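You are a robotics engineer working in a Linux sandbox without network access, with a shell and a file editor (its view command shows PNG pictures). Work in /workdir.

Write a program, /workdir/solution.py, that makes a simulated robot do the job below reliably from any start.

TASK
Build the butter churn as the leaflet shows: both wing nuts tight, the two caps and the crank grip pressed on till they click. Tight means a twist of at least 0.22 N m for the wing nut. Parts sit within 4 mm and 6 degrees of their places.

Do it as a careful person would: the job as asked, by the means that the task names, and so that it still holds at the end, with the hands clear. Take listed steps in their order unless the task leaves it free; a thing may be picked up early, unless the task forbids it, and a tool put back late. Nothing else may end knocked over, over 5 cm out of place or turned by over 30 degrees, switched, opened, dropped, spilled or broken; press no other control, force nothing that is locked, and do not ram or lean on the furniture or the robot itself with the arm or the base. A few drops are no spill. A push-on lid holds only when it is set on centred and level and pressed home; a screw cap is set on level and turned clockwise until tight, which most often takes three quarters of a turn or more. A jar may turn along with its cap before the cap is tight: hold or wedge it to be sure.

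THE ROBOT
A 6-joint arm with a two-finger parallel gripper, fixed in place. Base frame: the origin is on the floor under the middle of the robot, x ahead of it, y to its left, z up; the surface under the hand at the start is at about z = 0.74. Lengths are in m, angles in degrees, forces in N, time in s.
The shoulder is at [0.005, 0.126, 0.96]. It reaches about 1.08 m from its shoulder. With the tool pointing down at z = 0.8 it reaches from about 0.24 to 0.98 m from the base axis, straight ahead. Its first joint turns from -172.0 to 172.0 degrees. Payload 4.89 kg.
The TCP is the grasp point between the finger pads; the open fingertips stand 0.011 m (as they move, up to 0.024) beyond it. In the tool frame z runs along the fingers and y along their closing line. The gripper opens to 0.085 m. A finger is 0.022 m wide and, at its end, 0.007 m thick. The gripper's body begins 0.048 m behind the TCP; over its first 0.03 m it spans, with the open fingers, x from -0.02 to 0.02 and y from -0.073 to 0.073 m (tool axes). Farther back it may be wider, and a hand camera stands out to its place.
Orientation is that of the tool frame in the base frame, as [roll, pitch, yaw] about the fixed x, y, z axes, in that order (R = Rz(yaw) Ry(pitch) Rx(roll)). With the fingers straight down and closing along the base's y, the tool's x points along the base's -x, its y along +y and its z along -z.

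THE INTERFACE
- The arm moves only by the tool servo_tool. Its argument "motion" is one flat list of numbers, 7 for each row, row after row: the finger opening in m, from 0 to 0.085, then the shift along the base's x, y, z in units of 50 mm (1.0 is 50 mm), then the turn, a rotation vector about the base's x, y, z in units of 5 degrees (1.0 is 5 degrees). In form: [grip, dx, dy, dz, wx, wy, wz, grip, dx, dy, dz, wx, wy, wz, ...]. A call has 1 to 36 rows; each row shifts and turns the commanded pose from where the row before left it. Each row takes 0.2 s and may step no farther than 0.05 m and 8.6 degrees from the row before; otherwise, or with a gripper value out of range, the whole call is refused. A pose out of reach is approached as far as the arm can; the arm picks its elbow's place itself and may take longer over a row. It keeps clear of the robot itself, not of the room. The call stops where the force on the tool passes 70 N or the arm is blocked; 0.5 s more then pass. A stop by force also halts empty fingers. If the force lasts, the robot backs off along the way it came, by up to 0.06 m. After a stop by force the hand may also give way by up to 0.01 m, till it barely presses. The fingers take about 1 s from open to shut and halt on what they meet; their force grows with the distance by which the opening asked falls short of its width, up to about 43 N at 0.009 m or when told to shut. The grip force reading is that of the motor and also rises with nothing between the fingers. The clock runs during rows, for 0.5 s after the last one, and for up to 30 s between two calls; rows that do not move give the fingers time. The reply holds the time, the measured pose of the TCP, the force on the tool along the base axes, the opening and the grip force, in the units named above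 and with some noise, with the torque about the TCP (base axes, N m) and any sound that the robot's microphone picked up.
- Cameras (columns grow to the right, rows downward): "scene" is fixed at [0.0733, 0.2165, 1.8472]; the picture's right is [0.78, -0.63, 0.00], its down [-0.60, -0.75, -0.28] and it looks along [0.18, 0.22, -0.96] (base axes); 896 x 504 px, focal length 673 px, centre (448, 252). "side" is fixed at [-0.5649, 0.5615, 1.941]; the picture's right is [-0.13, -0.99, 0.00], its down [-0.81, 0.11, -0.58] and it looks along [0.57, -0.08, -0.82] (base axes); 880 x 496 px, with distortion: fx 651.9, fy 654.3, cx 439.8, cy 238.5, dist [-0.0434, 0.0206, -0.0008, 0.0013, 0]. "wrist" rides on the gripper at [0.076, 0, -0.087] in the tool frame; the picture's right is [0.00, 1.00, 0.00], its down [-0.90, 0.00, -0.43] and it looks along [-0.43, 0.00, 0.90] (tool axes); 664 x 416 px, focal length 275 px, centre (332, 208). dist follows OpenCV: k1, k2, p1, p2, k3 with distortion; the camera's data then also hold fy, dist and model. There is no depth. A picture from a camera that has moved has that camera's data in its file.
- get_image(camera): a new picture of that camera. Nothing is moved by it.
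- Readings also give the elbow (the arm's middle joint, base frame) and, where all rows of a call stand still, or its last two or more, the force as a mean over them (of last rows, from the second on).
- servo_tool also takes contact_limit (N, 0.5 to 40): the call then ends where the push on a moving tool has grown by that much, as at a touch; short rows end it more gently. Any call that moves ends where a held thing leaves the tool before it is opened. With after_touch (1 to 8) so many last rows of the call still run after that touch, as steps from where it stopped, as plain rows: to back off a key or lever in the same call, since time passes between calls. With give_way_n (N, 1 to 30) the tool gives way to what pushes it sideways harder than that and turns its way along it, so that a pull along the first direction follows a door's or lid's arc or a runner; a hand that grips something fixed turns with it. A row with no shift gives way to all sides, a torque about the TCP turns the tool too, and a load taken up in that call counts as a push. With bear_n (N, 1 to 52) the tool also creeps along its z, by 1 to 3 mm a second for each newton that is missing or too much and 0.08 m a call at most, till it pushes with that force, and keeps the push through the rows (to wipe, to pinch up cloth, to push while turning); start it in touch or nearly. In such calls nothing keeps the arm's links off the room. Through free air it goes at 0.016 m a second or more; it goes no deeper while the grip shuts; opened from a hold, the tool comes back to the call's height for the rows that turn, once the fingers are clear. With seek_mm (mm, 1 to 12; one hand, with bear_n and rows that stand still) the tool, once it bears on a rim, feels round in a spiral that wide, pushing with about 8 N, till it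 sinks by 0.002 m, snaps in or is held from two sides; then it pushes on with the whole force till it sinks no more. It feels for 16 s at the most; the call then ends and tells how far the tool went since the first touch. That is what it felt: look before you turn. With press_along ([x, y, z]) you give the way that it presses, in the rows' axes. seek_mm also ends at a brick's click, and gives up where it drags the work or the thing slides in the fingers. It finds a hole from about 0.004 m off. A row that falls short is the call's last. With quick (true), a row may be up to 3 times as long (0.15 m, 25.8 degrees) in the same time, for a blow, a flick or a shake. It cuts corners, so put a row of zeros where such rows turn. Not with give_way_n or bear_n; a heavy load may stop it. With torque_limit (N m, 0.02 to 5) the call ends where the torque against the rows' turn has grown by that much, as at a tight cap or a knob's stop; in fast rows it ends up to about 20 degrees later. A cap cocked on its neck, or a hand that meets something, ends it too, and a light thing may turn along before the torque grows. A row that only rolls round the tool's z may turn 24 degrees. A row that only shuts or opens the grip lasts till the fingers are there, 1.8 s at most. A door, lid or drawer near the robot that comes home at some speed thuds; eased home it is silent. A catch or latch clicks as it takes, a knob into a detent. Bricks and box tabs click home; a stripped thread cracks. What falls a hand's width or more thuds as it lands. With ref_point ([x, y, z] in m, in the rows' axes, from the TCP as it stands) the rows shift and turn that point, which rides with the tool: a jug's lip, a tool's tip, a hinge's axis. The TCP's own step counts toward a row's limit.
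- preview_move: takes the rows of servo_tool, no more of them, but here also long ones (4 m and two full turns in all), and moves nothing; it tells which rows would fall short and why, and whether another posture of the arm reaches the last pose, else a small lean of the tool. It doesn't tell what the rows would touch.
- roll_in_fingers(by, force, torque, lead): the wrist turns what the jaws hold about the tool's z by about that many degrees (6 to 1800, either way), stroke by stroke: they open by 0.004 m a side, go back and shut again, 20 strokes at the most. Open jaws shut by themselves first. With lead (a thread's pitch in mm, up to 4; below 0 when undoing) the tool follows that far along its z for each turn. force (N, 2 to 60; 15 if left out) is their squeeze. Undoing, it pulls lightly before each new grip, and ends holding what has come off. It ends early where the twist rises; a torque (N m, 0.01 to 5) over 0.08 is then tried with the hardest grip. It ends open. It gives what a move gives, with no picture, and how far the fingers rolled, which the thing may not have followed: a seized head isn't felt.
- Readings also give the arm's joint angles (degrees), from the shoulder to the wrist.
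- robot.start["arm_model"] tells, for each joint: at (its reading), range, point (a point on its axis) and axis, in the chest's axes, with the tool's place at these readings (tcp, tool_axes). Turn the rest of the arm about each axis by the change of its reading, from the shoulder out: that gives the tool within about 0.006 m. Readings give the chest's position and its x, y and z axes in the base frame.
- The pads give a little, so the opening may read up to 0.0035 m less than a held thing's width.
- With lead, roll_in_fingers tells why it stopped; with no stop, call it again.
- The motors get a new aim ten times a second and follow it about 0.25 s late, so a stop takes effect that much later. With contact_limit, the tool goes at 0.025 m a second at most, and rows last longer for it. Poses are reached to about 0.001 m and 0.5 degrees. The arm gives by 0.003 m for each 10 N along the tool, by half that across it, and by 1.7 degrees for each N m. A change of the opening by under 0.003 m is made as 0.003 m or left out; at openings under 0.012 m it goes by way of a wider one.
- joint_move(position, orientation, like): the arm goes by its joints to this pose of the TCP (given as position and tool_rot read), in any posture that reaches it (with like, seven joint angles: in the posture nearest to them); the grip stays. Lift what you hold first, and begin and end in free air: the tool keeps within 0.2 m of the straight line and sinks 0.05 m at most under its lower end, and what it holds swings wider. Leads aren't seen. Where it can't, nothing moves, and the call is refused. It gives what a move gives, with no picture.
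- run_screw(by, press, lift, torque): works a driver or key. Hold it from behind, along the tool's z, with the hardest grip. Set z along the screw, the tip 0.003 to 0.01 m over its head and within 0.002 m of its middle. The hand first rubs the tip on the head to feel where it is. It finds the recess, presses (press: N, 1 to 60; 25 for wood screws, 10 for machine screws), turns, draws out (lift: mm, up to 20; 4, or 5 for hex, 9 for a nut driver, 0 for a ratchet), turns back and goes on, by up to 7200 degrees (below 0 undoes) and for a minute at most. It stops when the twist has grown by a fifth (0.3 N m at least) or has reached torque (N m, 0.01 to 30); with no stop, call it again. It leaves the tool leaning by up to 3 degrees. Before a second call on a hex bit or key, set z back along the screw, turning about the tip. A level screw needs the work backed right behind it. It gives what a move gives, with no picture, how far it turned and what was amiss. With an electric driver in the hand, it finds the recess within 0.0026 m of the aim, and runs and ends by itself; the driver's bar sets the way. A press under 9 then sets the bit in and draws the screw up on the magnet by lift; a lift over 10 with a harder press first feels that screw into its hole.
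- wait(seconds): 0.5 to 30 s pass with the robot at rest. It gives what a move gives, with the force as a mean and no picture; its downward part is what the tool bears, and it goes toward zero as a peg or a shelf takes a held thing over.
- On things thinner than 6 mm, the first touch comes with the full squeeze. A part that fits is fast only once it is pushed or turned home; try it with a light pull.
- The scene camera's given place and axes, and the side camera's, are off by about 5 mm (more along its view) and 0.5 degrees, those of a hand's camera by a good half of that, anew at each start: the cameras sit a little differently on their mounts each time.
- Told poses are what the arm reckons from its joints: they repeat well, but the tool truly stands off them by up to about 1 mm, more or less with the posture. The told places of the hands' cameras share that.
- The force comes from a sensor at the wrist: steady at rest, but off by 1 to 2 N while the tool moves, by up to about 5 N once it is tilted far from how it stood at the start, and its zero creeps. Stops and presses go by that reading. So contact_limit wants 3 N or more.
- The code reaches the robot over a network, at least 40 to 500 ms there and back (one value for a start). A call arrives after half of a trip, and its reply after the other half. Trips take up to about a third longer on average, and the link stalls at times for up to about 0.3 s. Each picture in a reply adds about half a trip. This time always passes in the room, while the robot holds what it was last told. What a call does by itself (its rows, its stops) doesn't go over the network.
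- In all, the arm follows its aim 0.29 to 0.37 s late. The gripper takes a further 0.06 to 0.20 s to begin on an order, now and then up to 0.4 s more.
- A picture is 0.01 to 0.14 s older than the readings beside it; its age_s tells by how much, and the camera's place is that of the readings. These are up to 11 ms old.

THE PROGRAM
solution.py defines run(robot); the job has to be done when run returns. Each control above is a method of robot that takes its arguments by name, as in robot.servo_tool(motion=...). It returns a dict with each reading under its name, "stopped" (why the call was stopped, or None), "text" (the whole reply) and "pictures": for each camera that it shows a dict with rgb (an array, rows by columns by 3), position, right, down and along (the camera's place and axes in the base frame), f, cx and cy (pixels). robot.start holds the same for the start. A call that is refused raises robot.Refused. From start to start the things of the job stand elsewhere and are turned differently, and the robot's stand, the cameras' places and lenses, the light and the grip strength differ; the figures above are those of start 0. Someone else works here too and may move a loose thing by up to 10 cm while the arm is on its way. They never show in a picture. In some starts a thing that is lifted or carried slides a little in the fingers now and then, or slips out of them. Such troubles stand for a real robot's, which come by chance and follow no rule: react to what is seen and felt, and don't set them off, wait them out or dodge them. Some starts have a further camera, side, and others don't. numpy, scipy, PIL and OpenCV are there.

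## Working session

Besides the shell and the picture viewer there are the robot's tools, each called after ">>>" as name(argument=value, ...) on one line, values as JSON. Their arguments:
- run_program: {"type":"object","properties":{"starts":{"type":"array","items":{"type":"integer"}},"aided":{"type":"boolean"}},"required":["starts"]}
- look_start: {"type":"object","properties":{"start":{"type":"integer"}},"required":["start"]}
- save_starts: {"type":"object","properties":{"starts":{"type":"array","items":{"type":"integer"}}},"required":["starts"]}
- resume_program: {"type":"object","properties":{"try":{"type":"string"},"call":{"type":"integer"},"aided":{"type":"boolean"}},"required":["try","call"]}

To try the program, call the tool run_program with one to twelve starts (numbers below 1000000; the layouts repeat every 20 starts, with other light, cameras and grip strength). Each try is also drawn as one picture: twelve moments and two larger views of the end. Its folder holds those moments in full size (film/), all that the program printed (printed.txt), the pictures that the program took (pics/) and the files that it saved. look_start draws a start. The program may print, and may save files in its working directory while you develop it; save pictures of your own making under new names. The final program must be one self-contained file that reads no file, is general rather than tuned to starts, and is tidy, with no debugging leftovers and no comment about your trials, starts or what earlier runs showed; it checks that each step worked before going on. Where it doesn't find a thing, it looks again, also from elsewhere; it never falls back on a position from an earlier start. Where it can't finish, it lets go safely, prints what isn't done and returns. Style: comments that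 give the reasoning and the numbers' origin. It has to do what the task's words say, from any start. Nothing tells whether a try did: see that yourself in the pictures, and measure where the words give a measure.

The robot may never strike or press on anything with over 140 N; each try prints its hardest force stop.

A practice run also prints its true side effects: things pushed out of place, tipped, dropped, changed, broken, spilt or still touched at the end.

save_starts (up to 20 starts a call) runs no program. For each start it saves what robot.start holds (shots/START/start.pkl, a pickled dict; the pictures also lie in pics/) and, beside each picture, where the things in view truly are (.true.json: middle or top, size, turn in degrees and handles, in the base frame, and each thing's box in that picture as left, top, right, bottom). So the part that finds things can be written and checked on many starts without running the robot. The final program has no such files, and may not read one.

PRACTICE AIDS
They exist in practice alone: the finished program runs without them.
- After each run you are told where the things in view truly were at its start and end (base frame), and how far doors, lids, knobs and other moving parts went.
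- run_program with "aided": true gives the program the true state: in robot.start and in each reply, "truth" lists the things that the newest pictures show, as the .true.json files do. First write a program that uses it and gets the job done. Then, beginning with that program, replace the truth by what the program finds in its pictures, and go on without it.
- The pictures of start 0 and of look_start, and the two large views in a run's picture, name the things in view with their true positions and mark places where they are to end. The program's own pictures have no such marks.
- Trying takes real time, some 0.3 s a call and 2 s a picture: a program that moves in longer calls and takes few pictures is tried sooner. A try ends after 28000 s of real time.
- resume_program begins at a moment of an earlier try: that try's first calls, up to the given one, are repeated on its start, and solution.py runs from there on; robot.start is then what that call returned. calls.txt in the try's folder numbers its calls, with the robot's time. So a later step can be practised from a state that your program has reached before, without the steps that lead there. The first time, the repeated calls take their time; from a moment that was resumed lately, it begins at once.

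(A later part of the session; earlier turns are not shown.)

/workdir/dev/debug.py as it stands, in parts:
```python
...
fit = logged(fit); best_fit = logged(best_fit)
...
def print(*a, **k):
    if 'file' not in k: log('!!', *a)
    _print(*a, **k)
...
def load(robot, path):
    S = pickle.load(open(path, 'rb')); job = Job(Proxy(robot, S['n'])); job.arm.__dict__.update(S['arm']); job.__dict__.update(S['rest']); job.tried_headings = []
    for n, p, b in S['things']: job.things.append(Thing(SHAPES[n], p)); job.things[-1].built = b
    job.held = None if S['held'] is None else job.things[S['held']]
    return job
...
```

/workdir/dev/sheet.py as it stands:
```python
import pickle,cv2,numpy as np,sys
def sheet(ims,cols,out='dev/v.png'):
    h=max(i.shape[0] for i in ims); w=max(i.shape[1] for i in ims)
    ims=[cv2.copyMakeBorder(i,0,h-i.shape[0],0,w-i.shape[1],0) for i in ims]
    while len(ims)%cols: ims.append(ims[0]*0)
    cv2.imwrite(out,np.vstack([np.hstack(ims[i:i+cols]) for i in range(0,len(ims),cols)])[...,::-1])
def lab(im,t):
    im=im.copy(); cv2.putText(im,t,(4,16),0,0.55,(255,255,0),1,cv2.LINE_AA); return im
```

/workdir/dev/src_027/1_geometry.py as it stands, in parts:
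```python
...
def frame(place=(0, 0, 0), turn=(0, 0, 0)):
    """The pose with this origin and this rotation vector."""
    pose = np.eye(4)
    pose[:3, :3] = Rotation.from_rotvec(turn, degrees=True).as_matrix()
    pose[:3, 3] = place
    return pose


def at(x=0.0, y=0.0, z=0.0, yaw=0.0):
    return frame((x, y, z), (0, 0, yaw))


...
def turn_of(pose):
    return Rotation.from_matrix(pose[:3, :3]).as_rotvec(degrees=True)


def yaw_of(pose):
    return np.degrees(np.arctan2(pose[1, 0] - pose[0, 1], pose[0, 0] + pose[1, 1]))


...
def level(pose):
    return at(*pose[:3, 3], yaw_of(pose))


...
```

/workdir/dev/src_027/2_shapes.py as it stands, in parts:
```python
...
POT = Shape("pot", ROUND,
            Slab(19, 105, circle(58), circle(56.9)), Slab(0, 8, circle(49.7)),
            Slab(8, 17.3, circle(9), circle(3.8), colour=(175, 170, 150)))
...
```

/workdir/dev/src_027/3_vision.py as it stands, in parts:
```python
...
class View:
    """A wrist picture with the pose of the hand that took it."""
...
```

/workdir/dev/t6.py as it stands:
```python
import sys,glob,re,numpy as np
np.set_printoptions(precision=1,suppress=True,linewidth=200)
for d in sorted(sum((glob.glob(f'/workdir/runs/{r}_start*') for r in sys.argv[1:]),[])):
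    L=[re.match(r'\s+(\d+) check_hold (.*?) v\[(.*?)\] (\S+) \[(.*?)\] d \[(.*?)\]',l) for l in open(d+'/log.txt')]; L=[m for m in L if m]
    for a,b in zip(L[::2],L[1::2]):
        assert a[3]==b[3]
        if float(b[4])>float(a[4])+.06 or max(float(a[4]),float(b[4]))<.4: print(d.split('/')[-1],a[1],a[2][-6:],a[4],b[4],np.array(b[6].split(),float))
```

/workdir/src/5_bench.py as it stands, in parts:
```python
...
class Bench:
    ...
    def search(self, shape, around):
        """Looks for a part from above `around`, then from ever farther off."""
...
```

```bash
cd /workdir; cat src/2_shapes.py src/3_vision.py
```

```text
# ------------------------------------------------------------------------------------------ shapes

def circle(radius, x=0.0, y=0.0):
    return np.array([x, y]) + radius * towards(np.arange(0, 360, 360 / 72)).T


def box(width, length, x=0.0, y=0.0):
    return np.array([x, y]) + np.array([[1, 1], [-1, 1], [-1, -1], [1, -1]]) * [width / 2, length / 2]


def diamond(side):
    return side / np.sqrt(2) * towards(np.arange(0, 360, 90)).T


def star(count, flank, root=()):
    """Outline of `count` teeth, one on the x axis. `flank`: (radius, width) of a tooth, root to tip."""
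    tooth = [(r, -w / 2) for r, w in flank] + [(r, w / 2) for r, w in flank[::-1]] + list(root)
    tooth = np.c_[tooth, np.zeros(len(tooth))]
    return np.vstack([apply(at(yaw=360 * i / count), tooth)[:, :2] for i in range(count)])


class Slab:
    """An upright prism from `bottom` to `top`, with a counter-clockwise outline and through holes."""
    CELL = 0.25     # of the map of distances to the outline; finer than a pixel at the closest view
    MARGIN = 12.0   # of that map round the outline

    def __init__(self, bottom, top, outline, *holes, colour=None):
        self.bottom, self.top, self.colour = bottom, top, colour
        self.loops = [outline] + [hole[::-1] for hole in holes]
        self.corner = outline.min(0) - self.MARGIN
        columns, rows = ((np.ptp(outline, axis=0) + 2 * self.MARGIN) / self.CELL).astype(int)
        solid = np.zeros((rows, columns), np.uint8)
        cv2.fillPoly(solid, [np.int32((loop - self.corner) / self.CELL * 16) for loop in self.loops], 1, shift=4)
        self.distances = self.CELL * (cv2.distanceTransform(1 - solid, cv2.DIST_L2, 5)
                                      - cv2.distanceTransform(solid, cv2.DIST_L2, 5))
        self.rim, self.tangents = (np.vstack(part) for part in zip(*map(self._sample, self.loops)))

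    def moved(self, pose):
        outline, *holes = (apply(pose, np.c_[loop, np.zeros(len(loop))])[:, :2] for loop in self.loops)
        return Slab(self.bottom + pose[2, 3], self.top + pose[2, 3], outline, *(hole[::-1] for hole in holes),
                    colour=self.colour)

    @staticmethod
    def _sample(loop):
        """Evenly spread points of a loop (1.2 mm apart, fewer on long loops) and its direction there."""
        sides = np.roll(loop, -1, 0) - loop
        lengths = norm(sides, axis=1)
        ends = np.cumsum(lengths)
        count = int(np.clip(ends[-1] / 1.2, 16, 200 if len(loop) < 100 else 400))
        along = (np.arange(count) + 0.5) * ends[-1] / count
        side = np.searchsorted(ends, along)
        tangents = sides[side] / lengths[side, None]
        return loop[side] + tangents * (along - ends[side] + lengths[side])[:, None], tangents

    def distance(self, points):
        """How far points lie outside the cross-section (negative inside), at most about MARGIN."""
        cell = np.rint((points[..., :2] - self.corner) / self.CELL).astype(int)
        rows, columns = self.distances.shape
        return self.distances[np.clip(cell[..., 1], 0, rows - 1), np.clip(cell[..., 0], 0, columns - 1)]

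    def edges(self, eye):
        """Points, directions and weights of the edges that face `eye`."""
        flat = np.c_[self.tangents, np.zeros(len(self.rim))]
        outward = np.c_[flat[:, 1], -flat[:, 0]]
        facing = np.sum(outward * (eye[:2] - self.rim), 1) > 0
        # Contact shadows blur a lower rim, so it counts for less.
        found = [(np.c_[self.rim, np.full(len(flat), self.top)], flat, 1.0),
                 (np.c_[self.rim, np.full(len(flat), self.bottom)][facing], flat[facing], 0.4)]
        count = min(int((self.top - self.bottom - 1) / 1.5), 40)
        heights = np.linspace(self.bottom, self.top, count + 2)[1:-1]
        # Upright edges show where the outline turns away from the eye; on teeth they are too crowded.
        outline = self.loops[0]
        sides = np.roll(outline, -1, 0) - outline
        facing = np.sum(np.c_[sides[:, 1], -sides[:, 0]] * (eye[:2] - outline), 1) > 0
        turning = outline[facing != np.roll(facing, 1)]
        if len(turning) <= 4:
            found += [(np.c_[np.tile(xy, (count, 1)), heights], np.tile([0, 0, 1.0], (count, 1)), 1.0)
                      for xy in turning]
        return [(points, directions, np.full(len(points), weight)) for points, directions, weight in found]

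    def hides(self, points, eye, slack):
        """Which points are hidden from `eye` by this slab, grown by `slack`."""
        rise = eye[2] - points[:, 2]
        enter = np.clip((self.bottom - slack - points[:, 2]) / rise, 0, 1)
        leave = np.clip((self.top + slack - points[:, 2]) / rise, 0, 1)
        hidden = np.zeros(len(points), bool)
        near = leave > enter
        if near.any():
            rays = (eye - points[near])[:, :2]
            longest = (norm(rays, axis=1) * (leave - enter)[near]).max()
            steps = np.linspace(0, 1, int(longest / np.clip(-self.distances.min(), 0.7, 3)) + 2)
            share = enter[near, None] + (leave - enter)[near, None] * steps
            hidden[near] = self.distance(points[near, None, :2] + share[..., None] * rays[:, None]).min(1) < slack
        return hidden


class Shape:
    """A part, its origin in the middle of its underside. It looks the same after a turn by `period`."""

    def __init__(self, name, period, *slabs):
        self.name, self.period, self.slabs = name, period, slabs
        self.height = max(slab.top for slab in slabs)
        self.radius = max(norm(slab.loops[0], axis=1).max() for slab in slabs)

    def hides(self, points, eye, slack):
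        return np.any([slab.hides(points, eye, slack) for slab in self.slabs], 0)

    def edges(self, eye):
        """Points, directions and weights of the edges that can be seen from `eye`."""
        points, directions, weights = (np.concatenate(part) for part in
                                       zip(*(edge for slab in self.slabs for edge in slab.edges(eye))))
        seen = ~self.hides(points, eye, -0.4)   # shrunk, or an edge would be hidden by its own slab
        return points[seen], directions[seen], weights[seen]

    def clearance(self, points):
        """How far points stay from the part, at most about Slab.MARGIN."""
        return np.min([np.maximum(slab.distance(points), points[:, 2] - slab.top) for slab in self.slabs], 0)


# Sizes as measured with the wrist camera; colours (RGB) as it sees the top faces in neutral light.
GREEN, WOOD, BRASS, CREAM = (70, 97, 78), (178, 152, 110), (180, 150, 72), (208, 210, 187)
RED, BLACK, STEEL, YELLOW, BROWN = (163, 65, 55), (49, 50, 49), (160, 165, 162), (198, 165, 60), (104, 73, 53)
ROUND = 0.0          # the period of a part that looks the same at any turn
POST_X = 85.0        # the stand's posts, and the bridge's end holes, from the middle
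AXLE_Y = -52.5       # the crank wheel's axle on the bridge
CRANK_Y = -25.9      # the crank pin on the wheel

STAND = Shape("stand", 180,
              Slab(0, 23.3, box(228.7, 154.4), colour=GREEN),
              Slab(24, 36, circle(55.5), circle(52.5)),
              *(Slab(bottom, top, circle(radius, x)) for x in (-POST_X, POST_X)
                for bottom, top, radius in ((24, 152.5, 6.8), (152.5, 156, 14.7), (156, 179.5, 3.9))))
SEAT = Shape("rubber seat", ROUND, Slab(0, 5, circle(50.1), circle(35.7), colour=BLACK))
POT = Shape("pot", ROUND,
            Slab(19, 105, circle(58), circle(56.9)), Slab(0, 8, circle(49.7)),
            Slab(8, 17.3, circle(9), circle(3.8), colour=(175, 170, 150)))
SHAFT = Shape("shaft", 90,
              Slab(0, 18, circle(3.5)), Slab(18, 21.2, circle(8.55), colour=(185, 190, 187)),
              Slab(21.2, 164, diamond(8)), Slab(164, 170.7, circle(3.9)), Slab(170.7, 173, circle(2.3)))
DASHER = Shape("dasher", 180,
               Slab(0, 11.5, star(6, [(11.7, 5.3), (35.5, 5.3)]), circle(8), colour=WOOD),
               Slab(0, 20, circle(12), diamond(8), colour=WOOD))
SPACER = Shape("spacer", ROUND, Slab(0, 20, circle(10.85), circle(5.8), colour=(97, 77, 64)))
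LID = Shape("splash lid", ROUND,
            Slab(6, 9, circle(60), circle(8), colour=CREAM),
            Slab(0, 21.3, circle(13.4), circle(6.9)))
BRIDGE = Shape("bridge", 360,
               Slab(0, 12, np.array([[101.75, 15.85], [-101.75, 15.85], [-101.75, -15.85], [-14.9, -15.85],
                                     [-14.9, -66.4], [14.9, -66.4], [14.9, -15.85], [101.75, -15.85]]),
                    circle(8.73), circle(4.5, POST_X), circle(4.5, -POST_X), colour=GREEN),
               Slab(12, 40, circle(4.9, 0, AXLE_Y)), Slab(40, 50, circle(3.9, 0, AXLE_Y)))
WASHER = Shape("thrust washer", ROUND, Slab(0, 4, circle(13), circle(5.2), colour=CREAM))
BUSH = Shape("flanged bush", ROUND,
             Slab(0, 8, circle(7.9), circle(5.9)), Slab(8, 12, circle(11.65), circle(5.9), colour=BRASS))
NUT = Shape("wing nut", 180,
            Slab(0, 11, circle(8.2), circle(3.9), colour=STEEL),
            Slab(4, 17.6, box(9, 3.6, 11.8)), Slab(4, 17.6, box(9, 3.6, -11.8)))
GEAR = Shape("small gear", 90,
             Slab(0, 12, star(12, [(11.7, 4.3), (14.4, 3.7), (17.2, 1.6)]), circle(7), colour=BRASS),
             Slab(12, 23.6, circle(9.7), diamond(8.13), colour=BRASS))
WHEEL = Shape("crank wheel", 360,
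              Slab(0, 12, star(30, [(34.1, 4.1), (36, 4.0), (39.6, 1.9)]), circle(7), colour=RED),
              Slab(12, 23.7, circle(12.45), circle(4.95), colour=RED),
              Slab(12, 34.3, circle(3.6, 0, CRANK_Y)))
AXLE_CAP = Shape("black cap", ROUND, Slab(0, 12.7, circle(10.8), colour=BLACK), Slab(12.7, 15, circle(8.9), colour=BLACK))
SHAFT_CAP = Shape("yellow cap", ROUND, Slab(0, 12.7, circle(8.45), colour=YELLOW), Slab(12.7, 15, circle(6.5), colour=YELLOW))
GRIP = Shape("crank grip", ROUND, Slab(0, 40, circle(9.3), colour=BROWN), Slab(40, 42.3, circle(7.4), colour=BROWN))

# ------------------------------------------------------------------------------------------ vision

TOOL = frame(turn=(0, 180, 0))   # the tool frame in the hand frame
OPEN = 85.0

# The wrist camera in the hand frame, by its drawing; its axes are the picture's right, down and along.
MOUNT = TOOL @ frame((76.33, 0, -86.66), (0, -25.43, 0)) @ at(yaw=90)

# Straight stretches of the fully open hand's outline as this camera sees it, in the tool frame (the
# -y finger; the other is its mirror image). Measured once from the gripper's pictures.
HAND_OUTLINE = np.array([
    [[-11.18, -42.82, 6.05], [-11.17, -42.76, -24.79]], [[11.15, -48.00, 7.07], [10.99, -42.67, 6.98]],
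    [[6.78, -42.31, 9.77], [-4.19, -42.42, 10.03]], [[16.67, -30.80, -47.96], [16.68, -24.24, -55.63]],
    [[10.19, -14.32, -48.92], [10.18, -8.79, -48.92]], [[12.00, -72.96, -48.76], [11.93, -73.98, -41.30]],
    [[7.35, -65.65, -33.60], [7.30, -61.41, -31.96]], [[7.01, -56.03, -22.05], [7.04, -56.02, -12.91]],
    [[10.17, -6.60, -49.27], [10.14, -1.29, -50.67]]])


def finger_length(opening):
    """How far the fingertips stand below the TCP: they swing on links as the hand shuts."""
    return float(np.interp(opening, [0, 20, 30, 45, 60, 85], [23.8, 23.9, 23.3, 21.7, 18.9, 11.0]))


def hand_blocks(opening):
    """The pads, the links behind them and the palm as boxes (low corner, high corner) in the hand frame."""
    tip, half = -finger_length(opening), opening / 2
    blocks = [((-20, -45, 48), (20, 45, 80))]
    for low, high in (((-11, half, tip), (11, half + 7.5, tip + 38)),
                      ((-11, half + 3, tip + 19), (11, half + 15, tip + 38)),
                      ((-14, half, tip + 38), (14, half + 31, 60))):
        blocks += [(low, high), ((low[0], -high[1], low[2]), (high[0], -low[1], high[2]))]
    return np.array(blocks, float)


def sample(image, pixels):
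    """The image's values at any array of pixel positions."""
    flat = pixels.reshape(-1, pixels.shape[-2], 2).astype(np.float32)
    values = cv2.remap(image, flat, None, cv2.INTER_LINEAR, borderMode=cv2.BORDER_REPLICATE)
    return values.reshape(*pixels.shape[:-1], -1)


class View:
    """A wrist picture with the pose of the hand that took it."""

    def __init__(self, picture, hand, mount, opening):
        self.image = cv2.GaussianBlur(picture["rgb"].astype(np.float32), (0, 0), 0.7)
        self.focal = picture["f"]
        self.centre = np.array([picture["cx"], picture["cy"]]) - 0.5
        self.hand, self.mount, self.opening = hand, mount, opening
        self.free = np.zeros(self.image.shape[:2], np.uint8)
        self.free[3:-3, 3:-3] = 1
        for low, high in hand_blocks(opening):
            self.cover(apply(hand, np.stack(np.meshgrid(*np.c_[low - 0.7, high + 0.7]), -1).reshape(-1, 3)))

    def cover(self, corners):
        """Marks what lies behind a body with these corners as not shown."""
        cv2.fillConvexPoly(self.free, cv2.convexHull(np.int32(self.project(corners))), 0)

    @property
    def camera(self):
        return self.hand @ self.mount

    @property
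    def eye(self):
        return self.camera[:3, 3]

    def project(self, points):
        local = apply(inv(self.camera), points)
        return local[..., :2] / np.maximum(local[..., 2:], 1.0) * self.focal + self.centre

    def shows(self, pixels):
        """Which pixels lie in the picture and are not covered by the hand."""
        rows, columns = self.free.shape
        pixels = np.rint(pixels).astype(int)
        return self.free[np.clip(pixels[..., 1], 0, rows - 1), np.clip(pixels[..., 0], 0, columns - 1)] > 0

    def normals(self, points, directions):
        """Pixels of edge points, and the unit normals of their edges in the picture."""
        pixels = self.project(points)
        along = self.project(points + 0.1 * directions) - pixels
        along /= norm(along, axis=1, keepdims=True) + 1e-9
        return pixels, np.c_[along[:, 1], -along[:, 0]]

    def find_edges(self, pixels, normals, reach):
        """Offset and strength of the strongest edge within about `reach` pixels along each normal."""
        steps = np.arange(-reach - 1, reach + 1.01, 0.5)
        line = pixels[:, None] + normals[:, None] * steps[:, None]
        beside = np.c_[-normals[:, 1], normals[:, 0]][:, None] * 0.7
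        profile = sum(sample(self.image, line + k * beside) for k in (-1, 0, 1)) / 3
        slope = norm(profile[:, 2:] - profile[:, :-2], axis=2)
        before, here, after, steps = slope[:, :-2], slope[:, 1:-1], slope[:, 2:], steps[2:-2]
        peaks = here * (here >= before) * (here >= after)
        best = np.arange(len(pixels)), np.argmax(peaks * np.exp(-0.5 * (steps / (0.8 * reach)) ** 2), 1)
        bend = np.minimum(before[best] - 2 * here[best] + after[best], -1e-6)
        return steps[best[1]] + np.clip(0.25 * (before[best] - after[best]) / bend, -0.5, 0.5), peaks[best]


def visible_edges(shape, pose, view, others):
    """The shape's edges (points, directions, weights; base frame) that the view shows past `others`."""
    points, directions, weights = shape.edges(apply(inv(pose), view.eye))
    points, directions = apply(pose, points), directions @ pose[:3, :3].T
    seen = view.shows(view.project(points))
    for other in others:
        if norm(other.pose[:2, 3] - pose[:2, 3]) < other.shape.radius + shape.radius + 150 and seen.any():
            into = inv(other.pose)
            seen[seen] = ~other.shape.hides(apply(into, points[seen]), apply(into, view.eye), 0.3)
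    return points[seen], directions[seen], weights[seen]


def fit(shape, pose, views, spread, others=(), pivot=None, reaches=(5, 3, 2, 2)):
    """Moves `pose` until the shape's edges lie on those in the views.

    `spread` is how far it is thought to be off: along and about the axes of `pivot` (by default its own).
    Returns the pose and the share of the model's edges that the pictures confirm.
    """
    pivot = pose if pivot is None else pivot
    local, step, share = inv(pivot) @ pose, np.zeros(6), 0.0
    prior = 1 / (np.array(spread, float) + 1e-4) ** 2

    def posed(step):
        return pivot @ frame(step[:3], step[3:]) @ local

    for reach in reaches:
        pose, rows = posed(step), []
        for view in views:
            points, directions, weights = visible_edges(shape, pose, view, others)
            if len(points):
                pixels, normals = view.normals(points, directions)
                offsets, strengths = view.find_edges(pixels, normals, reach)
                own = apply(inv(pose), points)
                slopes = [np.sum((view.project(apply(posed(step + 0.01 * axis), own)) - pixels) * normals, 1) / 0.01
                          for axis in np.eye(6)]
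                rows.append(np.c_[np.transpose(slopes), offsets, strengths, weights])
        if not rows:
            return pose, 0.0
        rows = np.vstack(rows)
        slopes, (offsets, strengths, weights) = rows[:, :6], rows[:, 6:].T
        # Picture grain makes slopes of up to 3 grey levels a pixel; from 20 on an edge is as good as any.
        trust = weights * np.clip((strengths - 2) / 18, 0, 1)
        change = np.zeros(6)
        for width in np.geomspace(reach, max(0.3, reach / 8), 5):
            # An edge is good to 0.25 pixel, but neighbours err alike: hence 0.7 pixel for each point.
            weighted = slopes.T * trust / (1 + ((offsets - slopes @ change) / width) ** 2) / 0.7 ** 2
            change = np.linalg.solve(weighted @ slopes + np.diag(prior), weighted @ offsets - prior * step)
        step = step + change
        confirmed = np.clip((strengths - 2) / 4, 0, 1) * np.exp(-0.5 * ((offsets - slopes @ change) / 0.6) ** 2)
        share = np.sum(weights * confirmed) / (np.sum(weights) + 5)
    return posed(step), share


def calibrate(views):
    """The camera's true mount, from where it sees the open hand; it sits some mm off its drawing."""
    # Most views show the light table behind the dark hand, so a high percentile gives a clean outline.
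    grey = np.percentile([view.image.mean(2) for view in views], 70, axis=0).astype(np.float32)
    ends = apply(TOOL, np.vstack([HAND_OUTLINE, HAND_OUTLINE[:, ::-1] * [1, -1, 1]]))
    points = (ends[:, :1] + (ends[:, 1:] - ends[:, :1]) * np.linspace(0, 1, 10)[:, None]).reshape(-1, 3)
    directions = np.repeat(ends[:, 1] - ends[:, 0], 10, 0) / 10
    probe = copy(views[0])
    probe.hand = np.eye(4)
    # Unknown are the mount's shift and turn, and how far blur shifts a dark-to-light edge, in pixels.
    prior = 1 / np.array([1.7, 1.7, 3.6, 0.2, 0.2, 0.2, 0.3]) ** 2

    def seen_with(step):
        probe.mount = MOUNT @ frame(step[:3], step[3:6])
        return probe.normals(points, directions)

    def rises(pixels, normals, span):
        return np.maximum(sample(grey, pixels + normals * span / 2) - sample(grey, pixels - normals * span / 2), 0)[..., 0]

    def refine(step):
        for reach in (6, 4, 3, 2, 2):
            pixels, normals = seen_with(step)
            slopes = np.c_[np.transpose([np.sum((seen_with(step + 0.01 * axis)[0] - pixels) * normals, 1) / 0.01
                                         for axis in np.eye(7)[:6]]), np.ones(len(points))]
            steps = np.arange(-reach, reach + 0.01, 0.25)
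            rise = rises(pixels[:, None] + normals[:, None] * steps[:, None], normals[:, None], 1)
            peak = steps[np.argmax(rise * np.exp(-0.5 * (steps / reach) ** 2), 1)]
            around = rise ** 2 * (abs(steps - peak[:, None]) <= 1.5)
            offsets = around @ steps / (around.sum(1) + 1e-9) - step[6]
            trust = np.clip(rise.max(1) / 8, 0, 1) * np.all(abs(pixels - probe.centre) < probe.centre - 4, 1)
            change = np.zeros(7)
            for width in np.geomspace(reach, max(0.2, reach / 8), 6):
                weighted = slopes.T * trust / (1 + ((offsets - slopes @ change) / width) ** 2) / 0.25 ** 2
                change = np.linalg.solve(weighted @ slopes + np.diag(prior), weighted @ offsets - prior * step)
            step = step + change
        return trust @ np.exp(-0.5 * ((offsets - slopes @ change) / 0.3) ** 2), step

    # A mm is 4 pixels on the hand's near parts, more than a fit can bridge. So a grid of shifts comes first.
    shifts = np.stack(np.meshgrid(*(np.arange(-most, most + 0.1, 1.2) for most in (7.2, 7.2, 13.2, 0, 0, 0, 0))), -1).reshape(-1, 7)
    contrast = [np.minimum(rises(*seen_with(shift), 8), 25).sum() for shift in shifts]
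    _, step = max((refine(shift) for shift in shifts[np.argsort(contrast)[-8:]]), key=lambda result: result[0])
    return MOUNT @ frame(step[:3], step[3:6])


def likeness(colours, colour):
    """0 to 1: how well colours match a given one. Lamps change brightness far more than they change hue."""
    ratio = np.log((colours + 10) / (np.array(colour, np.float32) + 10))
    brightness = ratio.mean(-1, keepdims=True)
    return np.exp(-0.5 * ((brightness[..., 0] / 0.5) ** 2 + (norm(ratio - brightness, axis=-1) / 0.2) ** 2))


def colour_match(shape, pose, views):
    """How well the shape's top faces have their colours, in the view where they match best."""
    matches = []
    for view in views:
        eye, found = apply(inv(pose), view.eye), []
        for slab in (slab for slab in shape.slabs if slab.colour):
            inward = np.c_[-slab.tangents[:, 1], slab.tangents[:, 0]] * min(-0.8 * slab.distances.min(), 3)
            points = np.c_[slab.rim + inward, np.full(len(inward), slab.top)]
            pixels = view.project(apply(pose, points[~shape.hides(points, eye, -0.4)]))
            found += list(likeness(sample(view.image, pixels), slab.colour)[view.shows(pixels)]) if len(pixels) else []
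        matches += [np.median(found)] if found else []
    return max(matches, default=0.0) if any(slab.colour for slab in shape.slabs) else 1.0


def grain(image):
    """The direction of an image's edges as (cos, sin) of twice its angle, fading where they are faint."""
    image = cv2.GaussianBlur(image, (0, 0), 0.6).reshape(*image.shape[:2], -1)
    down, right = np.gradient(image, axis=(0, 1))
    scale = np.sum(right ** 2 + down ** 2, 2) + 5.0 ** 2
    return np.sum(right ** 2 - down ** 2, 2) / scale, np.sum(2 * right * down, 2) / scale


def scan(shape, view, base, centre, half, count):
    """The likeliest poses of the shape standing at height `base`, within `half` of `centre` in x and y.

    The picture is redrawn as seen from straight above, once for each slab's height, and matched against
    the slabs' outlines and colours at every place and turn.
    """
    pixel = (view.eye[2] - base) / view.focal
    cell = max(pixel, min(shape.radius / 14, 3.0))
    reach = int(shape.radius / cell) + 3
    line = np.arange(-int(half / cell) - reach, int(half / cell) + reach + 1) * cell
    grid = np.stack(np.meshgrid(centre[0] + line, centre[1] + line, [0.0]), -1)[:, :, 0]
    patch = np.stack(np.meshgrid(*[np.arange(-reach, reach + 1) * cell] * 2, [0.0]), -1)[:, :, 0]
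    image = cv2.GaussianBlur(view.image, (0, 0), 0.4 * cell / pixel)
    layers = []
    for slab in shape.slabs:
        if base + slab.top < view.eye[2] - 40:
            pixels = view.project(grid + [0, 0, base + slab.top])
            colours, shown = sample(image, pixels), view.shows(pixels).astype(np.float32)
            layers.append((slab, [part * shown for part in grain(colours)],
                           slab.colour and likeness(colours, slab.colour) * shown))

    def match(field, template):
        return cv2.filter2D(field, -1, np.float32(template), borderType=cv2.BORDER_CONSTANT)

    turns = max(1, int(np.ceil(np.radians(shape.period) * shape.radius / (3 * cell))))
    scores = []
    for yaw in np.arange(turns) * shape.period / turns:
        own = apply(at(yaw=-yaw), patch)
        edges, edge_total, tint, tint_total = 0, 0, 0, 0
        for slab, directions, tints in layers:
            inside = np.clip(0.5 - slab.distance(own) / cell, 0, 1)
            bare = np.all([other.distance(own) > -1 for other in shape.slabs if other.top > slab.top], 0)
            for field, template in zip(directions, grain(np.float32(20 * inside))):
                edges, edge_total = edges + match(field, template * bare), edge_total + np.sum((template * bare) ** 2)
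            if slab.colour:
                tint, tint_total = tint + match(tints, inside * bare), tint_total + np.sum(inside * bare)
        scores.append(edges / edge_total * (tint / tint_total if tint_total else 1))
    best, poses = np.max(scores, 0), []
    for _ in range(count):
        row, column = np.unravel_index(np.argmax(best), best.shape)
        turn = np.argmax([score[row, column] for score in scores])
        poses.append(at(*grid[row, column, :2], base, turn * shape.period / turns))
        best[norm(grid - grid[row, column], axis=2) < min(shape.radius, 25)] = -1
    return poses
```

View /workdir/dev/v.png

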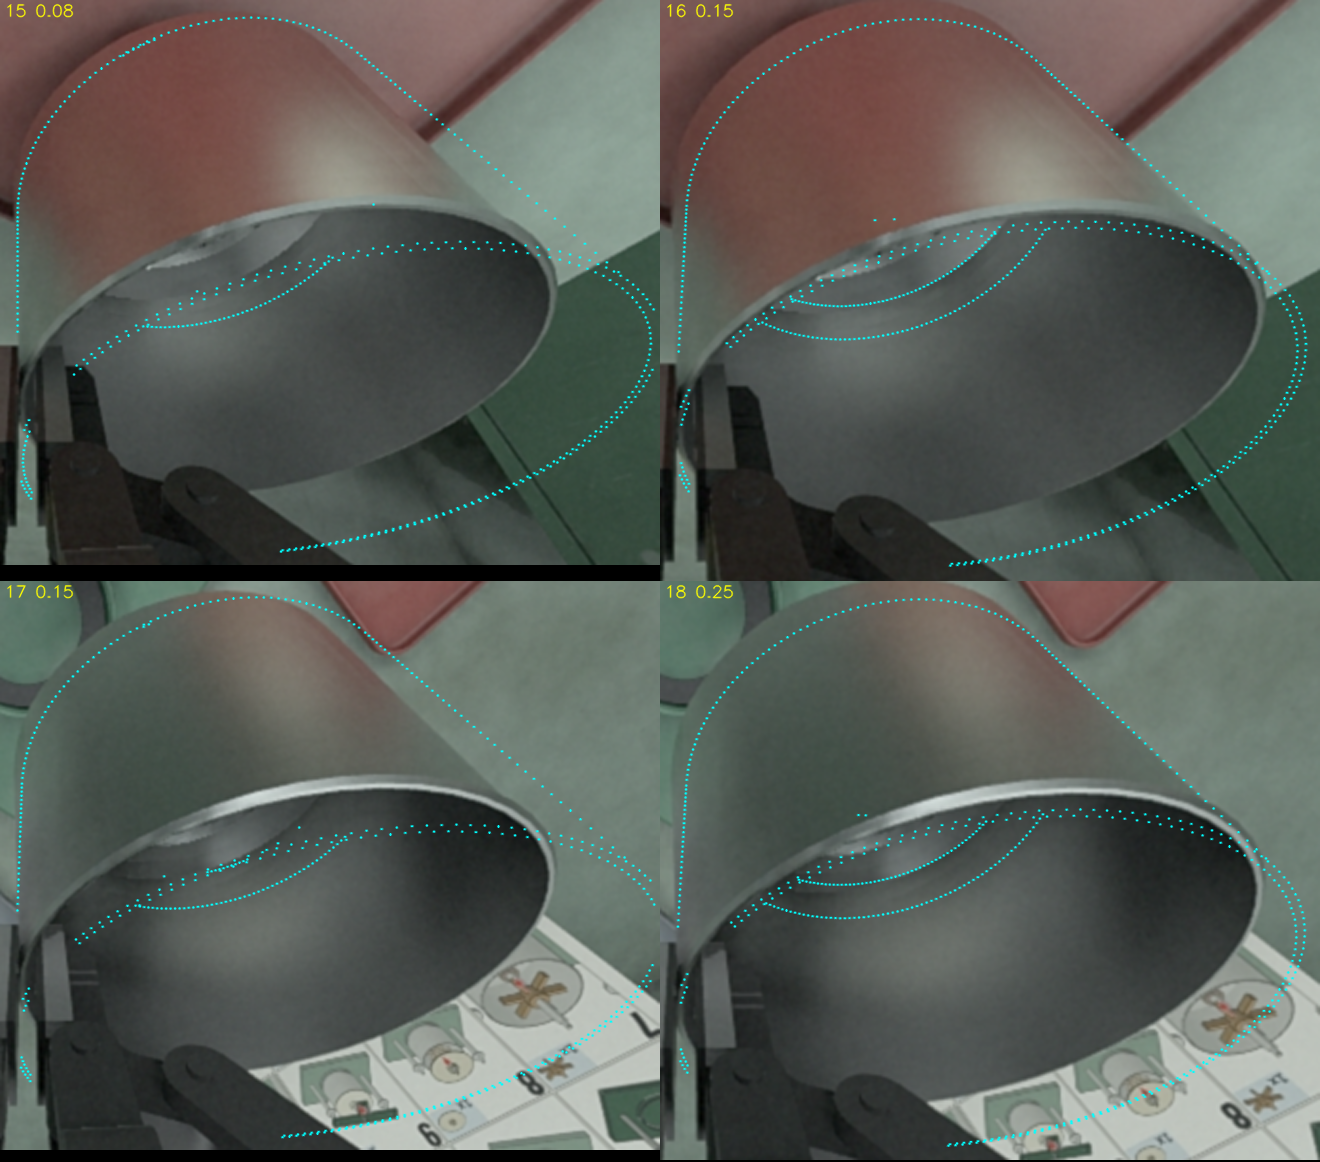

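```bash
cd /workdir/dev; cat > t9.py <<'E'
from lib import *
run='/workdir/runs/031_start15'; V,C,mount=pickle.load(open(run+'/views.pkl','rb'))
view=lambda n:View(V[n][0],V[n][1],mount,V[n][2])
def six(T): return np.r_[T[:3, 3], turn_of(inv(level(T)) @ T)[:2], yaw_of(T)]
for i in (15,17):
    n,name,pose,oth,share,p0=C[i]; v=view(n); pads=v.hand@at(z=-18); res=[]
    for yaw in (-20,-15,-10,-5,0,5):
      for sw in (-8,0,8):
        for z in (0,-6):
          s=pads@frame((0,0,z),(0,sw,yaw))@inv(pads)@p0
          p,sh=fit(POT,s,[v],(4,1,4,3,5,5),pivot=pads,reaches=(12,8,5,3,2,2)); res.append((sh,p))
    res.sort(key=lambda r:-r[0])
    print('start',six(p0),six(inv(v.hand)@p0))
    for sh,p in res[:4]: print(round(sh,2),six(p),six(inv(v.hand)@p))
E
python3 t9.py
```

```text
start [183.23 946.71 767.99  -0.03  -0.27   0.09] [-33.76  56.5  -93.33 -19.24   5.09 -74.92]
0.69 [187.5  948.77 749.25  -1.83  -1.56   2.51] [ -37.24   52.96 -112.    -20.78    4.67  -72.19]
0.22 [187.16 956.16 758.8    4.06  -0.53  -3.76] [ -27.35   55.17 -105.43  -15.47    3.5   -78.87]
0.22 [186.45 942.31 752.76  -5.79  -1.1    1.01] [ -42.17   52.3  -106.49  -24.88    4.68  -73.57]
0.21 [187.66 959.47 761.73   6.21  -0.54  -3.9 ] [ -23.23   55.54 -103.8   -13.33    3.43  -79.08]
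start [397.7  644.38 953.84 -19.29   5.13 -74.98] [-33.76  56.5  -93.33 -19.24   5.09 -74.92]
0.23 [394.32 642.91 946.05 -18.07   9.13 -67.09] [ -37.13   55.02 -101.11  -18.02    9.08  -67.03]
0.23 [397.88 642.53 950.13 -15.09   5.78 -68.92] [-33.57  54.65 -97.04 -15.04   5.74 -68.86]
0.23 [400.63 642.19 945.2  -15.03   4.26 -71.69] [ -30.82   54.31 -101.96  -14.98    4.22  -71.63]
0.23 [393.06 644.53 960.95 -27.74   6.83 -81.53] [-38.41  56.64 -86.21 -27.68   6.79 -81.47]
```

```bash
cd /workdir/runs; grep -H '^!!' 02[4-9]*/log.txt 030*/log.txt | grep -v "churn is built" | cut -c1-150 | uniq -c | head -70; grep -H "left the tool\|thud\|slid" 02[4-9]*/log.txt 030*/log.txt | cut -c1-90 | head -40
```

```text
      4 024_start11/log.txt:!! The small gear: the stand is nowhere to be seen.
      1 024_start11/log.txt:!! The small gear: it won't go onto its seat.
      1 024_start11/log.txt:!! Given up: it won't go onto its seat. Not built in: small gear, crank wheel, black cap, yellow cap, crank grip.
      5 024_start12/log.txt:!! The wing nut: the stand is nowhere to be seen.
      1 024_start12/log.txt:!! Given up: the stand is nowhere to be seen. Not built in: wing nut, small gear, crank wheel, black cap, yellow cap, crank grip.
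      1 024_start3/log.txt:!! The bridge: a move was cut short (stopped in row 7: the held thing left the tool; the commanded pose is now the measured one).
      2 024_start5/log.txt:!! The thrust washer: the fingers have missed it.
      3 024_start5/log.txt:!! The thrust washer: the fingers met something on their way down.
      1 024_start5/log.txt:!! Given up: the fingers met something on their way down. Not built in: thrust washer, flanged bush, wing nut, wing nut, small gear
      5 024_start8/log.txt:!! The bridge: the stand is nowhere to be seen.
      1 024_start8/log.txt:!! Given up: the stand is nowhere to be seen. Not built in: bridge, thrust washer, flanged bush, wing nut, wing nut, small gear, cr
      1 027_start12/log.txt:!! The flanged bush: the fingers met something on their way down.
      1 027_start12/log.txt:!! The flanged bush: the fingers have missed it.
      1 027_start12/log.txt:!! The flanged bush: the fingers met something on their way down.
      1 027_start12/log.txt:!! The wing nut is no longer where it was.
      5 027_start15/log.txt:!! The pot: the arm fell short of its aim.
      1 027_start15/log.txt:!! Given up: the pot could not be built in. Not built in: pot, shaft, dasher, spacer, dasher, splash lid, bridge, thrust washer, f
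      1 027_start16/log.txt:!! The shaft: it won't go onto its seat.
      1 027_start16/log.txt:!! The wing nut: it has moved.
      1 027_start16/log.txt:!! The wing nut is no longer where it was.
      1 027_start17/log.txt:!! Given up: the stand is nowhere to be seen. Not built in: rubber seat, pot, shaft, dasher, spacer, dasher, splash lid, bridge, t
      5 027_start19/log.txt:!! The shaft: it won't go onto its seat.
      1 027_start19/log.txt:!! Given up: the shaft could not be built in. Not built in: shaft, dasher, spacer, dasher, splash lid, bridge, thrust washer, flan
      1 030_start101/log.txt:!! The shaft: a move was cut short (stopped in row 5: the held thing left the tool; the commanded pose is now the measured one).
      2 030_start101/log.txt:!! The shaft: it has moved.
      2 030_start103/log.txt:!! The shaft: it sits off its place.
      1 030_start110/log.txt:!! The flanged bush: it has moved.
      1 030_start110/log.txt:!! The flanged bush is no longer where it was.
      1 030_start113/log.txt:!! The wing nut: it won't go onto its seat.
      1 030_start113/log.txt:!! The yellow cap: it has moved.
      1 030_start113/log.txt:!! The yellow cap is no longer where it was.
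      1 030_start114/log.txt:!! The dasher: it has moved.
      1 030_start114/log.txt:!! The dasher is no longer where it was.
024_start1/log.txt:   #316 servo {} [402.6 384.1 935.4] yaw 85.0 F [1.17, 0.03, -0.43] T [
024_start1/log.txt:   #374 servo {} [281.1 498.6 934.1] yaw 79.1 F [-1.42, 0.63, -0.6] T [
024_start1/log.txt:   #456 servo {} [305.9 403.5 986. ] yaw 46.3 F [-1.0, 0.7, -0.7] T [-0
024_start1/log.txt:   #488 servo {} [342.1 440.1 985.6] yaw 46.1 F [-1.0, -0.4, -1.2] T [0
024_start1/log.txt:   #514 servo {} [ 288.7  384.6 1000.1] yaw 46.1 F [-0.9, -0.1, -1.6] T
024_start10/log.txt:   #447 servo {'bear_n': 1} [378.7 313.7 975.3] yaw 54.9 F [-0.25, -1.
024_start10/log.txt:   #475 servo {'bear_n': 1} [408.1 357.5 975.3] yaw 54.9 F [-0.35, -0.
024_start10/log.txt:   #503 servo {} [ 363.4  293.1 1001.1] yaw 55.1 F [-0.3, -1.3, -1.0] 
024_start11/log.txt:   #380 servo {'torque_limit': 0.15} [394.5 546.9 936.6] yaw 101.6 F [
024_start11/log.txt:   #403 servo {} [392.8 546.7 935. ] yaw 9.9 F [-3.33, 3.96, 0.74] T [
024_start13/log.txt:   #454 servo {'bear_n': 1} [377.2 474.8 975.2] yaw 44.1 F [0.95, -0.9
024_start13/log.txt:   #485 servo {} [412.9 511.  985.4] yaw 44.3 F [0.2, -0.5, -0.1] T [0
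024_start13/log.txt:   #509 servo {'bear_n': 1} [359.1 456.8 989.8] yaw 44.5 F [-0.2, 0.01
024_start14/log.txt:   #266 servo {'bear_n': 1} [374.3 593.4 935.9] yaw -3.9 F [-2.24, -1.
024_start14/log.txt:   #374 servo {} [317.7 656.2 933.7] yaw 88.2 F [1.6, 2.1, -0.6] T [-0
024_start14/log.txt:   #452 servo {'bear_n': 1} [335.4 557.4 975. ] yaw 40.9 F [1.54, 1.24
024_start14/log.txt:   #484 servo {'bear_n': 1} [372.4 592.  975. ] yaw 40.9 F [1.33, 1.12
024_start14/log.txt:   #511 servo {} [ 315.4  540.6 1000.3] yaw 41.1 F [0.3, 0.9, -1.0] T 
024_start3/log.txt:   #200 servo {} [816.5 360.8 802.2] yaw -37.5 F [0.39, 0.17, -0.26] T 
024_start3/log.txt:!! The bridge: a move was cut short (stopped in row 7: the held thing l
024_start3/log.txt:   #464 servo {'bear_n': 1} [435.1 451.7 974.9] yaw 41.3 F [-0.65, 0.65
024_start3/log.txt:   #494 servo {} [473.6 486.8 985.3] yaw 41.2 F [-0.2, 0.5, -0.3] T [-0
024_start3/log.txt:   #524 servo {'bear_n': 1} [415.5 435.  989.5] yaw 40.9 F [-0.78, -0.0
024_start4/log.txt:   #372 servo {} [400.3 530.2 934.6] yaw 78.7 F [0.6, -0.47, 0.36] T [0
024_start4/log.txt:   #446 servo {} [417.6 431.6 982.9] yaw 41.2 F [0.8, -0.1, 0.5] T [0.0
024_start4/log.txt:   #474 servo {} [456.2 465.4 986.6] yaw 41.1 F [0.5, -0.1, -0.1] T [0.
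024_start4/log.txt:   #500 servo {} [ 397.6  414.4 1000. ] yaw 41.2 F [0.8, 0.3, -0.2] T [
024_start5/log.txt:   #217 servo {} [584.2 264.2 778.2] yaw 30.1 F [-0.59, -0.06, 2.08] T 
024_start6/log.txt:   #273 servo {'bear_n': 1} [448.3 403.6 935.9] yaw -4.5 F [-4.64, -2.5
024_start6/log.txt:   #455 servo {} [407.9 368.2 985.4] yaw 40.6 F [-0.2, -0.3, -1.3] T [0
024_start6/log.txt:   #481 servo {} [448.4 402.6 986. ] yaw 40.5 F [0.0, -0.6, -1.2] T [0.
024_start6/log.txt:   #509 servo {} [ 389.   351.8 1000.7] yaw 40.8 F [0.4, -0.7, -0.3] T 
024_start9/log.txt:   #453 servo {'bear_n': 1} [414.7 398.8 975.1] yaw 52.6 F [0.09, 1.84,
024_start9/log.txt:   #484 servo {'bear_n': 1} [445.7 439.2 975. ] yaw 52.6 F [0.54, 1.45,
024_start9/log.txt:   #514 servo {} [ 399.1  378.  1001. ] yaw 52.5 F [0.3, -0.1, -0.7] T 
027_start0/log.txt:   #465 servo {'bear_n': 1} [243.5 373.  974.6] yaw 55.8 F [-0.83, -0.8
027_start0/log.txt:   #492 servo {'bear_n': 10} [273.9 416.3 976.1] yaw 55.1 F [0.24, -0.4
027_start0/log.txt:   #494 servo {'bear_n': 1} [273.8 416.2 974.9] yaw 55.1 F [-0.51, -1.2
027_start0/log.txt:   #523 servo {'bear_n': 1} [229.  351.8 989.5] yaw 55.1 F [-0.41, -0.5
027_start11/log.txt:   #481 servo {} [423.1 450.6 986.9] yaw 49.5 F [-0.2, -1.2, -0.5] T [
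```

```bash
cd /workdir/dev; python3 t6.py 024 027 | awk '{print}' | python3 -c "
import sys,re
for l in sys.stdin:
    m=re.search(r'\[(.*)\]',l); v=[float(x) for x in m[1].split()]
    if abs(v[2])>3 or abs(v[0])>3 or float(l.split('[')[0].split()[-1])<.4: print(l.strip())
"; cat ed.py; cat dry.py
```

```text
024_start3 153 l gear 0.39 0.70 [-0.2  0.  -4.7  0.2  0.4  0.7]
027_start12 89 bridge 0.19 0.74 [-1.2  0.1 -7.3 -0.2  9.5  0.2]
027_start16 5 r seat 0.27 0.60 [-3.   0.2 -4.3 -8.4  1.2 -0. ]
027_start19 27 shaft 0.48 0.70 [ -1.1  -0.1 -10.2  -0.3   0.2   0.2]
def sub(f,a,b,n=1):
    p='/workdir/src/'+f if '/' not in f else f
    import glob; p=glob.glob(p+'*')[0]; s=open(p).read(); assert s.count(a)>=1,(f,a); assert n==0 or s.count(a)==n,(f,a,s.count(a)); open(p,'w').write(s.replace(a,b))
def between(f,a,b,new):
    import glob; p=glob.glob('/workdir/src/'+f+'*')[0]; s=open(p).read(); i=s.index(a); j=s.index(b,i+1) if b else len(s); open(p,'w').write(s[:i]+new+s[j:])
"""Dry run of the job's logic on a stub robot (no physics; fits always succeed). dry.py [fault ...]"""
exec(open("/workdir/dev/lib.py").read())
import random
S=pickle.load(open('/workdir/runs/022_start2/state_0.pkl','rb')); V,_,mount=pickle.load(open('/workdir/runs/022_start2/views.pkl','rb'))
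SH={s.name:s for s in [STAND,*KIT]}
random.seed(int(sys.argv[1]) if len(sys.argv)>1 else 0); P=float(sys.argv[2]) if len(sys.argv)>2 else 0
class R:
    class Refused(Exception): pass
    def __init__(s): s.T=S['arm']['pose']@TOOL; s.w=.085; s.n=0; s.rolled=0; s.start=s.reply(); s.start['pictures']={'scene':{'position':[0,0,1.8],'along':[.4,.4,-.9]}}
    def reply(s,text='',stopped=None,tz=0):
        return dict(position=s.T[:3,3]/1000,tool_rot=Rotation.from_matrix(s.T[:3,:3]).as_euler('xyz',degrees=True),gripper_width=s.w,ft_force=[0,0,0],ft_torque=[0,0,tz],stopped=stopped,text=text)
    def servo_tool(s,motion,**k):
        s.n+=1; m=np.reshape(motion,(-1,7)); assert 1<=len(m)<=36
        for r in m:
            roll=norm(r[1:4])<.02 and norm(r[4:6])<.05
            assert 0<=r[0]<=.085 and norm(r[1:4])<=1.0001 and norm(r[4:])*5<=(24 if roll else 8.6),r
            s.T=frame(s.T[:3,3]+r[1:4]*50,r[4:]*5)@at(*-s.T[:3,3])@s.T; s.w=max(r[0],.0165) if r[0]==.007 else r[0]
        if k.get('torque_limit'):
            s.rolled+=1
            if s.rolled%12 in (0,11): return s.reply('torque grew','torque grew',.2)
        if k.get('bear_n') in (30,50): s.T[2,3]-=1.5
        if k.get('bear_n')==24: return s.reply('heard: snap')
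        if random.random()<P/8: return s.reply('x','the held thing left the tool')
        return s.reply(tz=.4)
    def get_image(s,camera):
        p=dict(V[20][0]); c=s.T@inv(TOOL)@MOUNT; p['right'],p['down'],p['along']=c[:3,:3].T; return {'pictures':{'wrist':p}}
_fit=fit
def fit(shape,pose,views,spread,others=(),pivot=None,reaches=None):
    if random.random()<.05: _fit(shape,pose,views,spread,others,pivot,(2,))
    assert len(spread)==6
    return pose,(0.1 if random.random()<P/2 else .8)
_scan=scan
def scan(shape,view,base,centre,half,count):
    if half<30: _scan(shape,view,base,centre,half,count)
    return [at(*centre,base)]
def colour_match(*a): return 1
_tt=true_turn
def true_turn(s,p,v): _tt(s,p,v); return p
Job.holding=lambda self,step:self.held is not None and random.random()>P/3
def take_stock(self):
    for n,p,b in S['things']: self.things.append(Thing(SH[n],p)); self.things[-1].built=b
Job.take_stock=take_stock
r=R(); t=time.time(); run(r); print(r.n,'moves',round(time.time()-t),'s')
```

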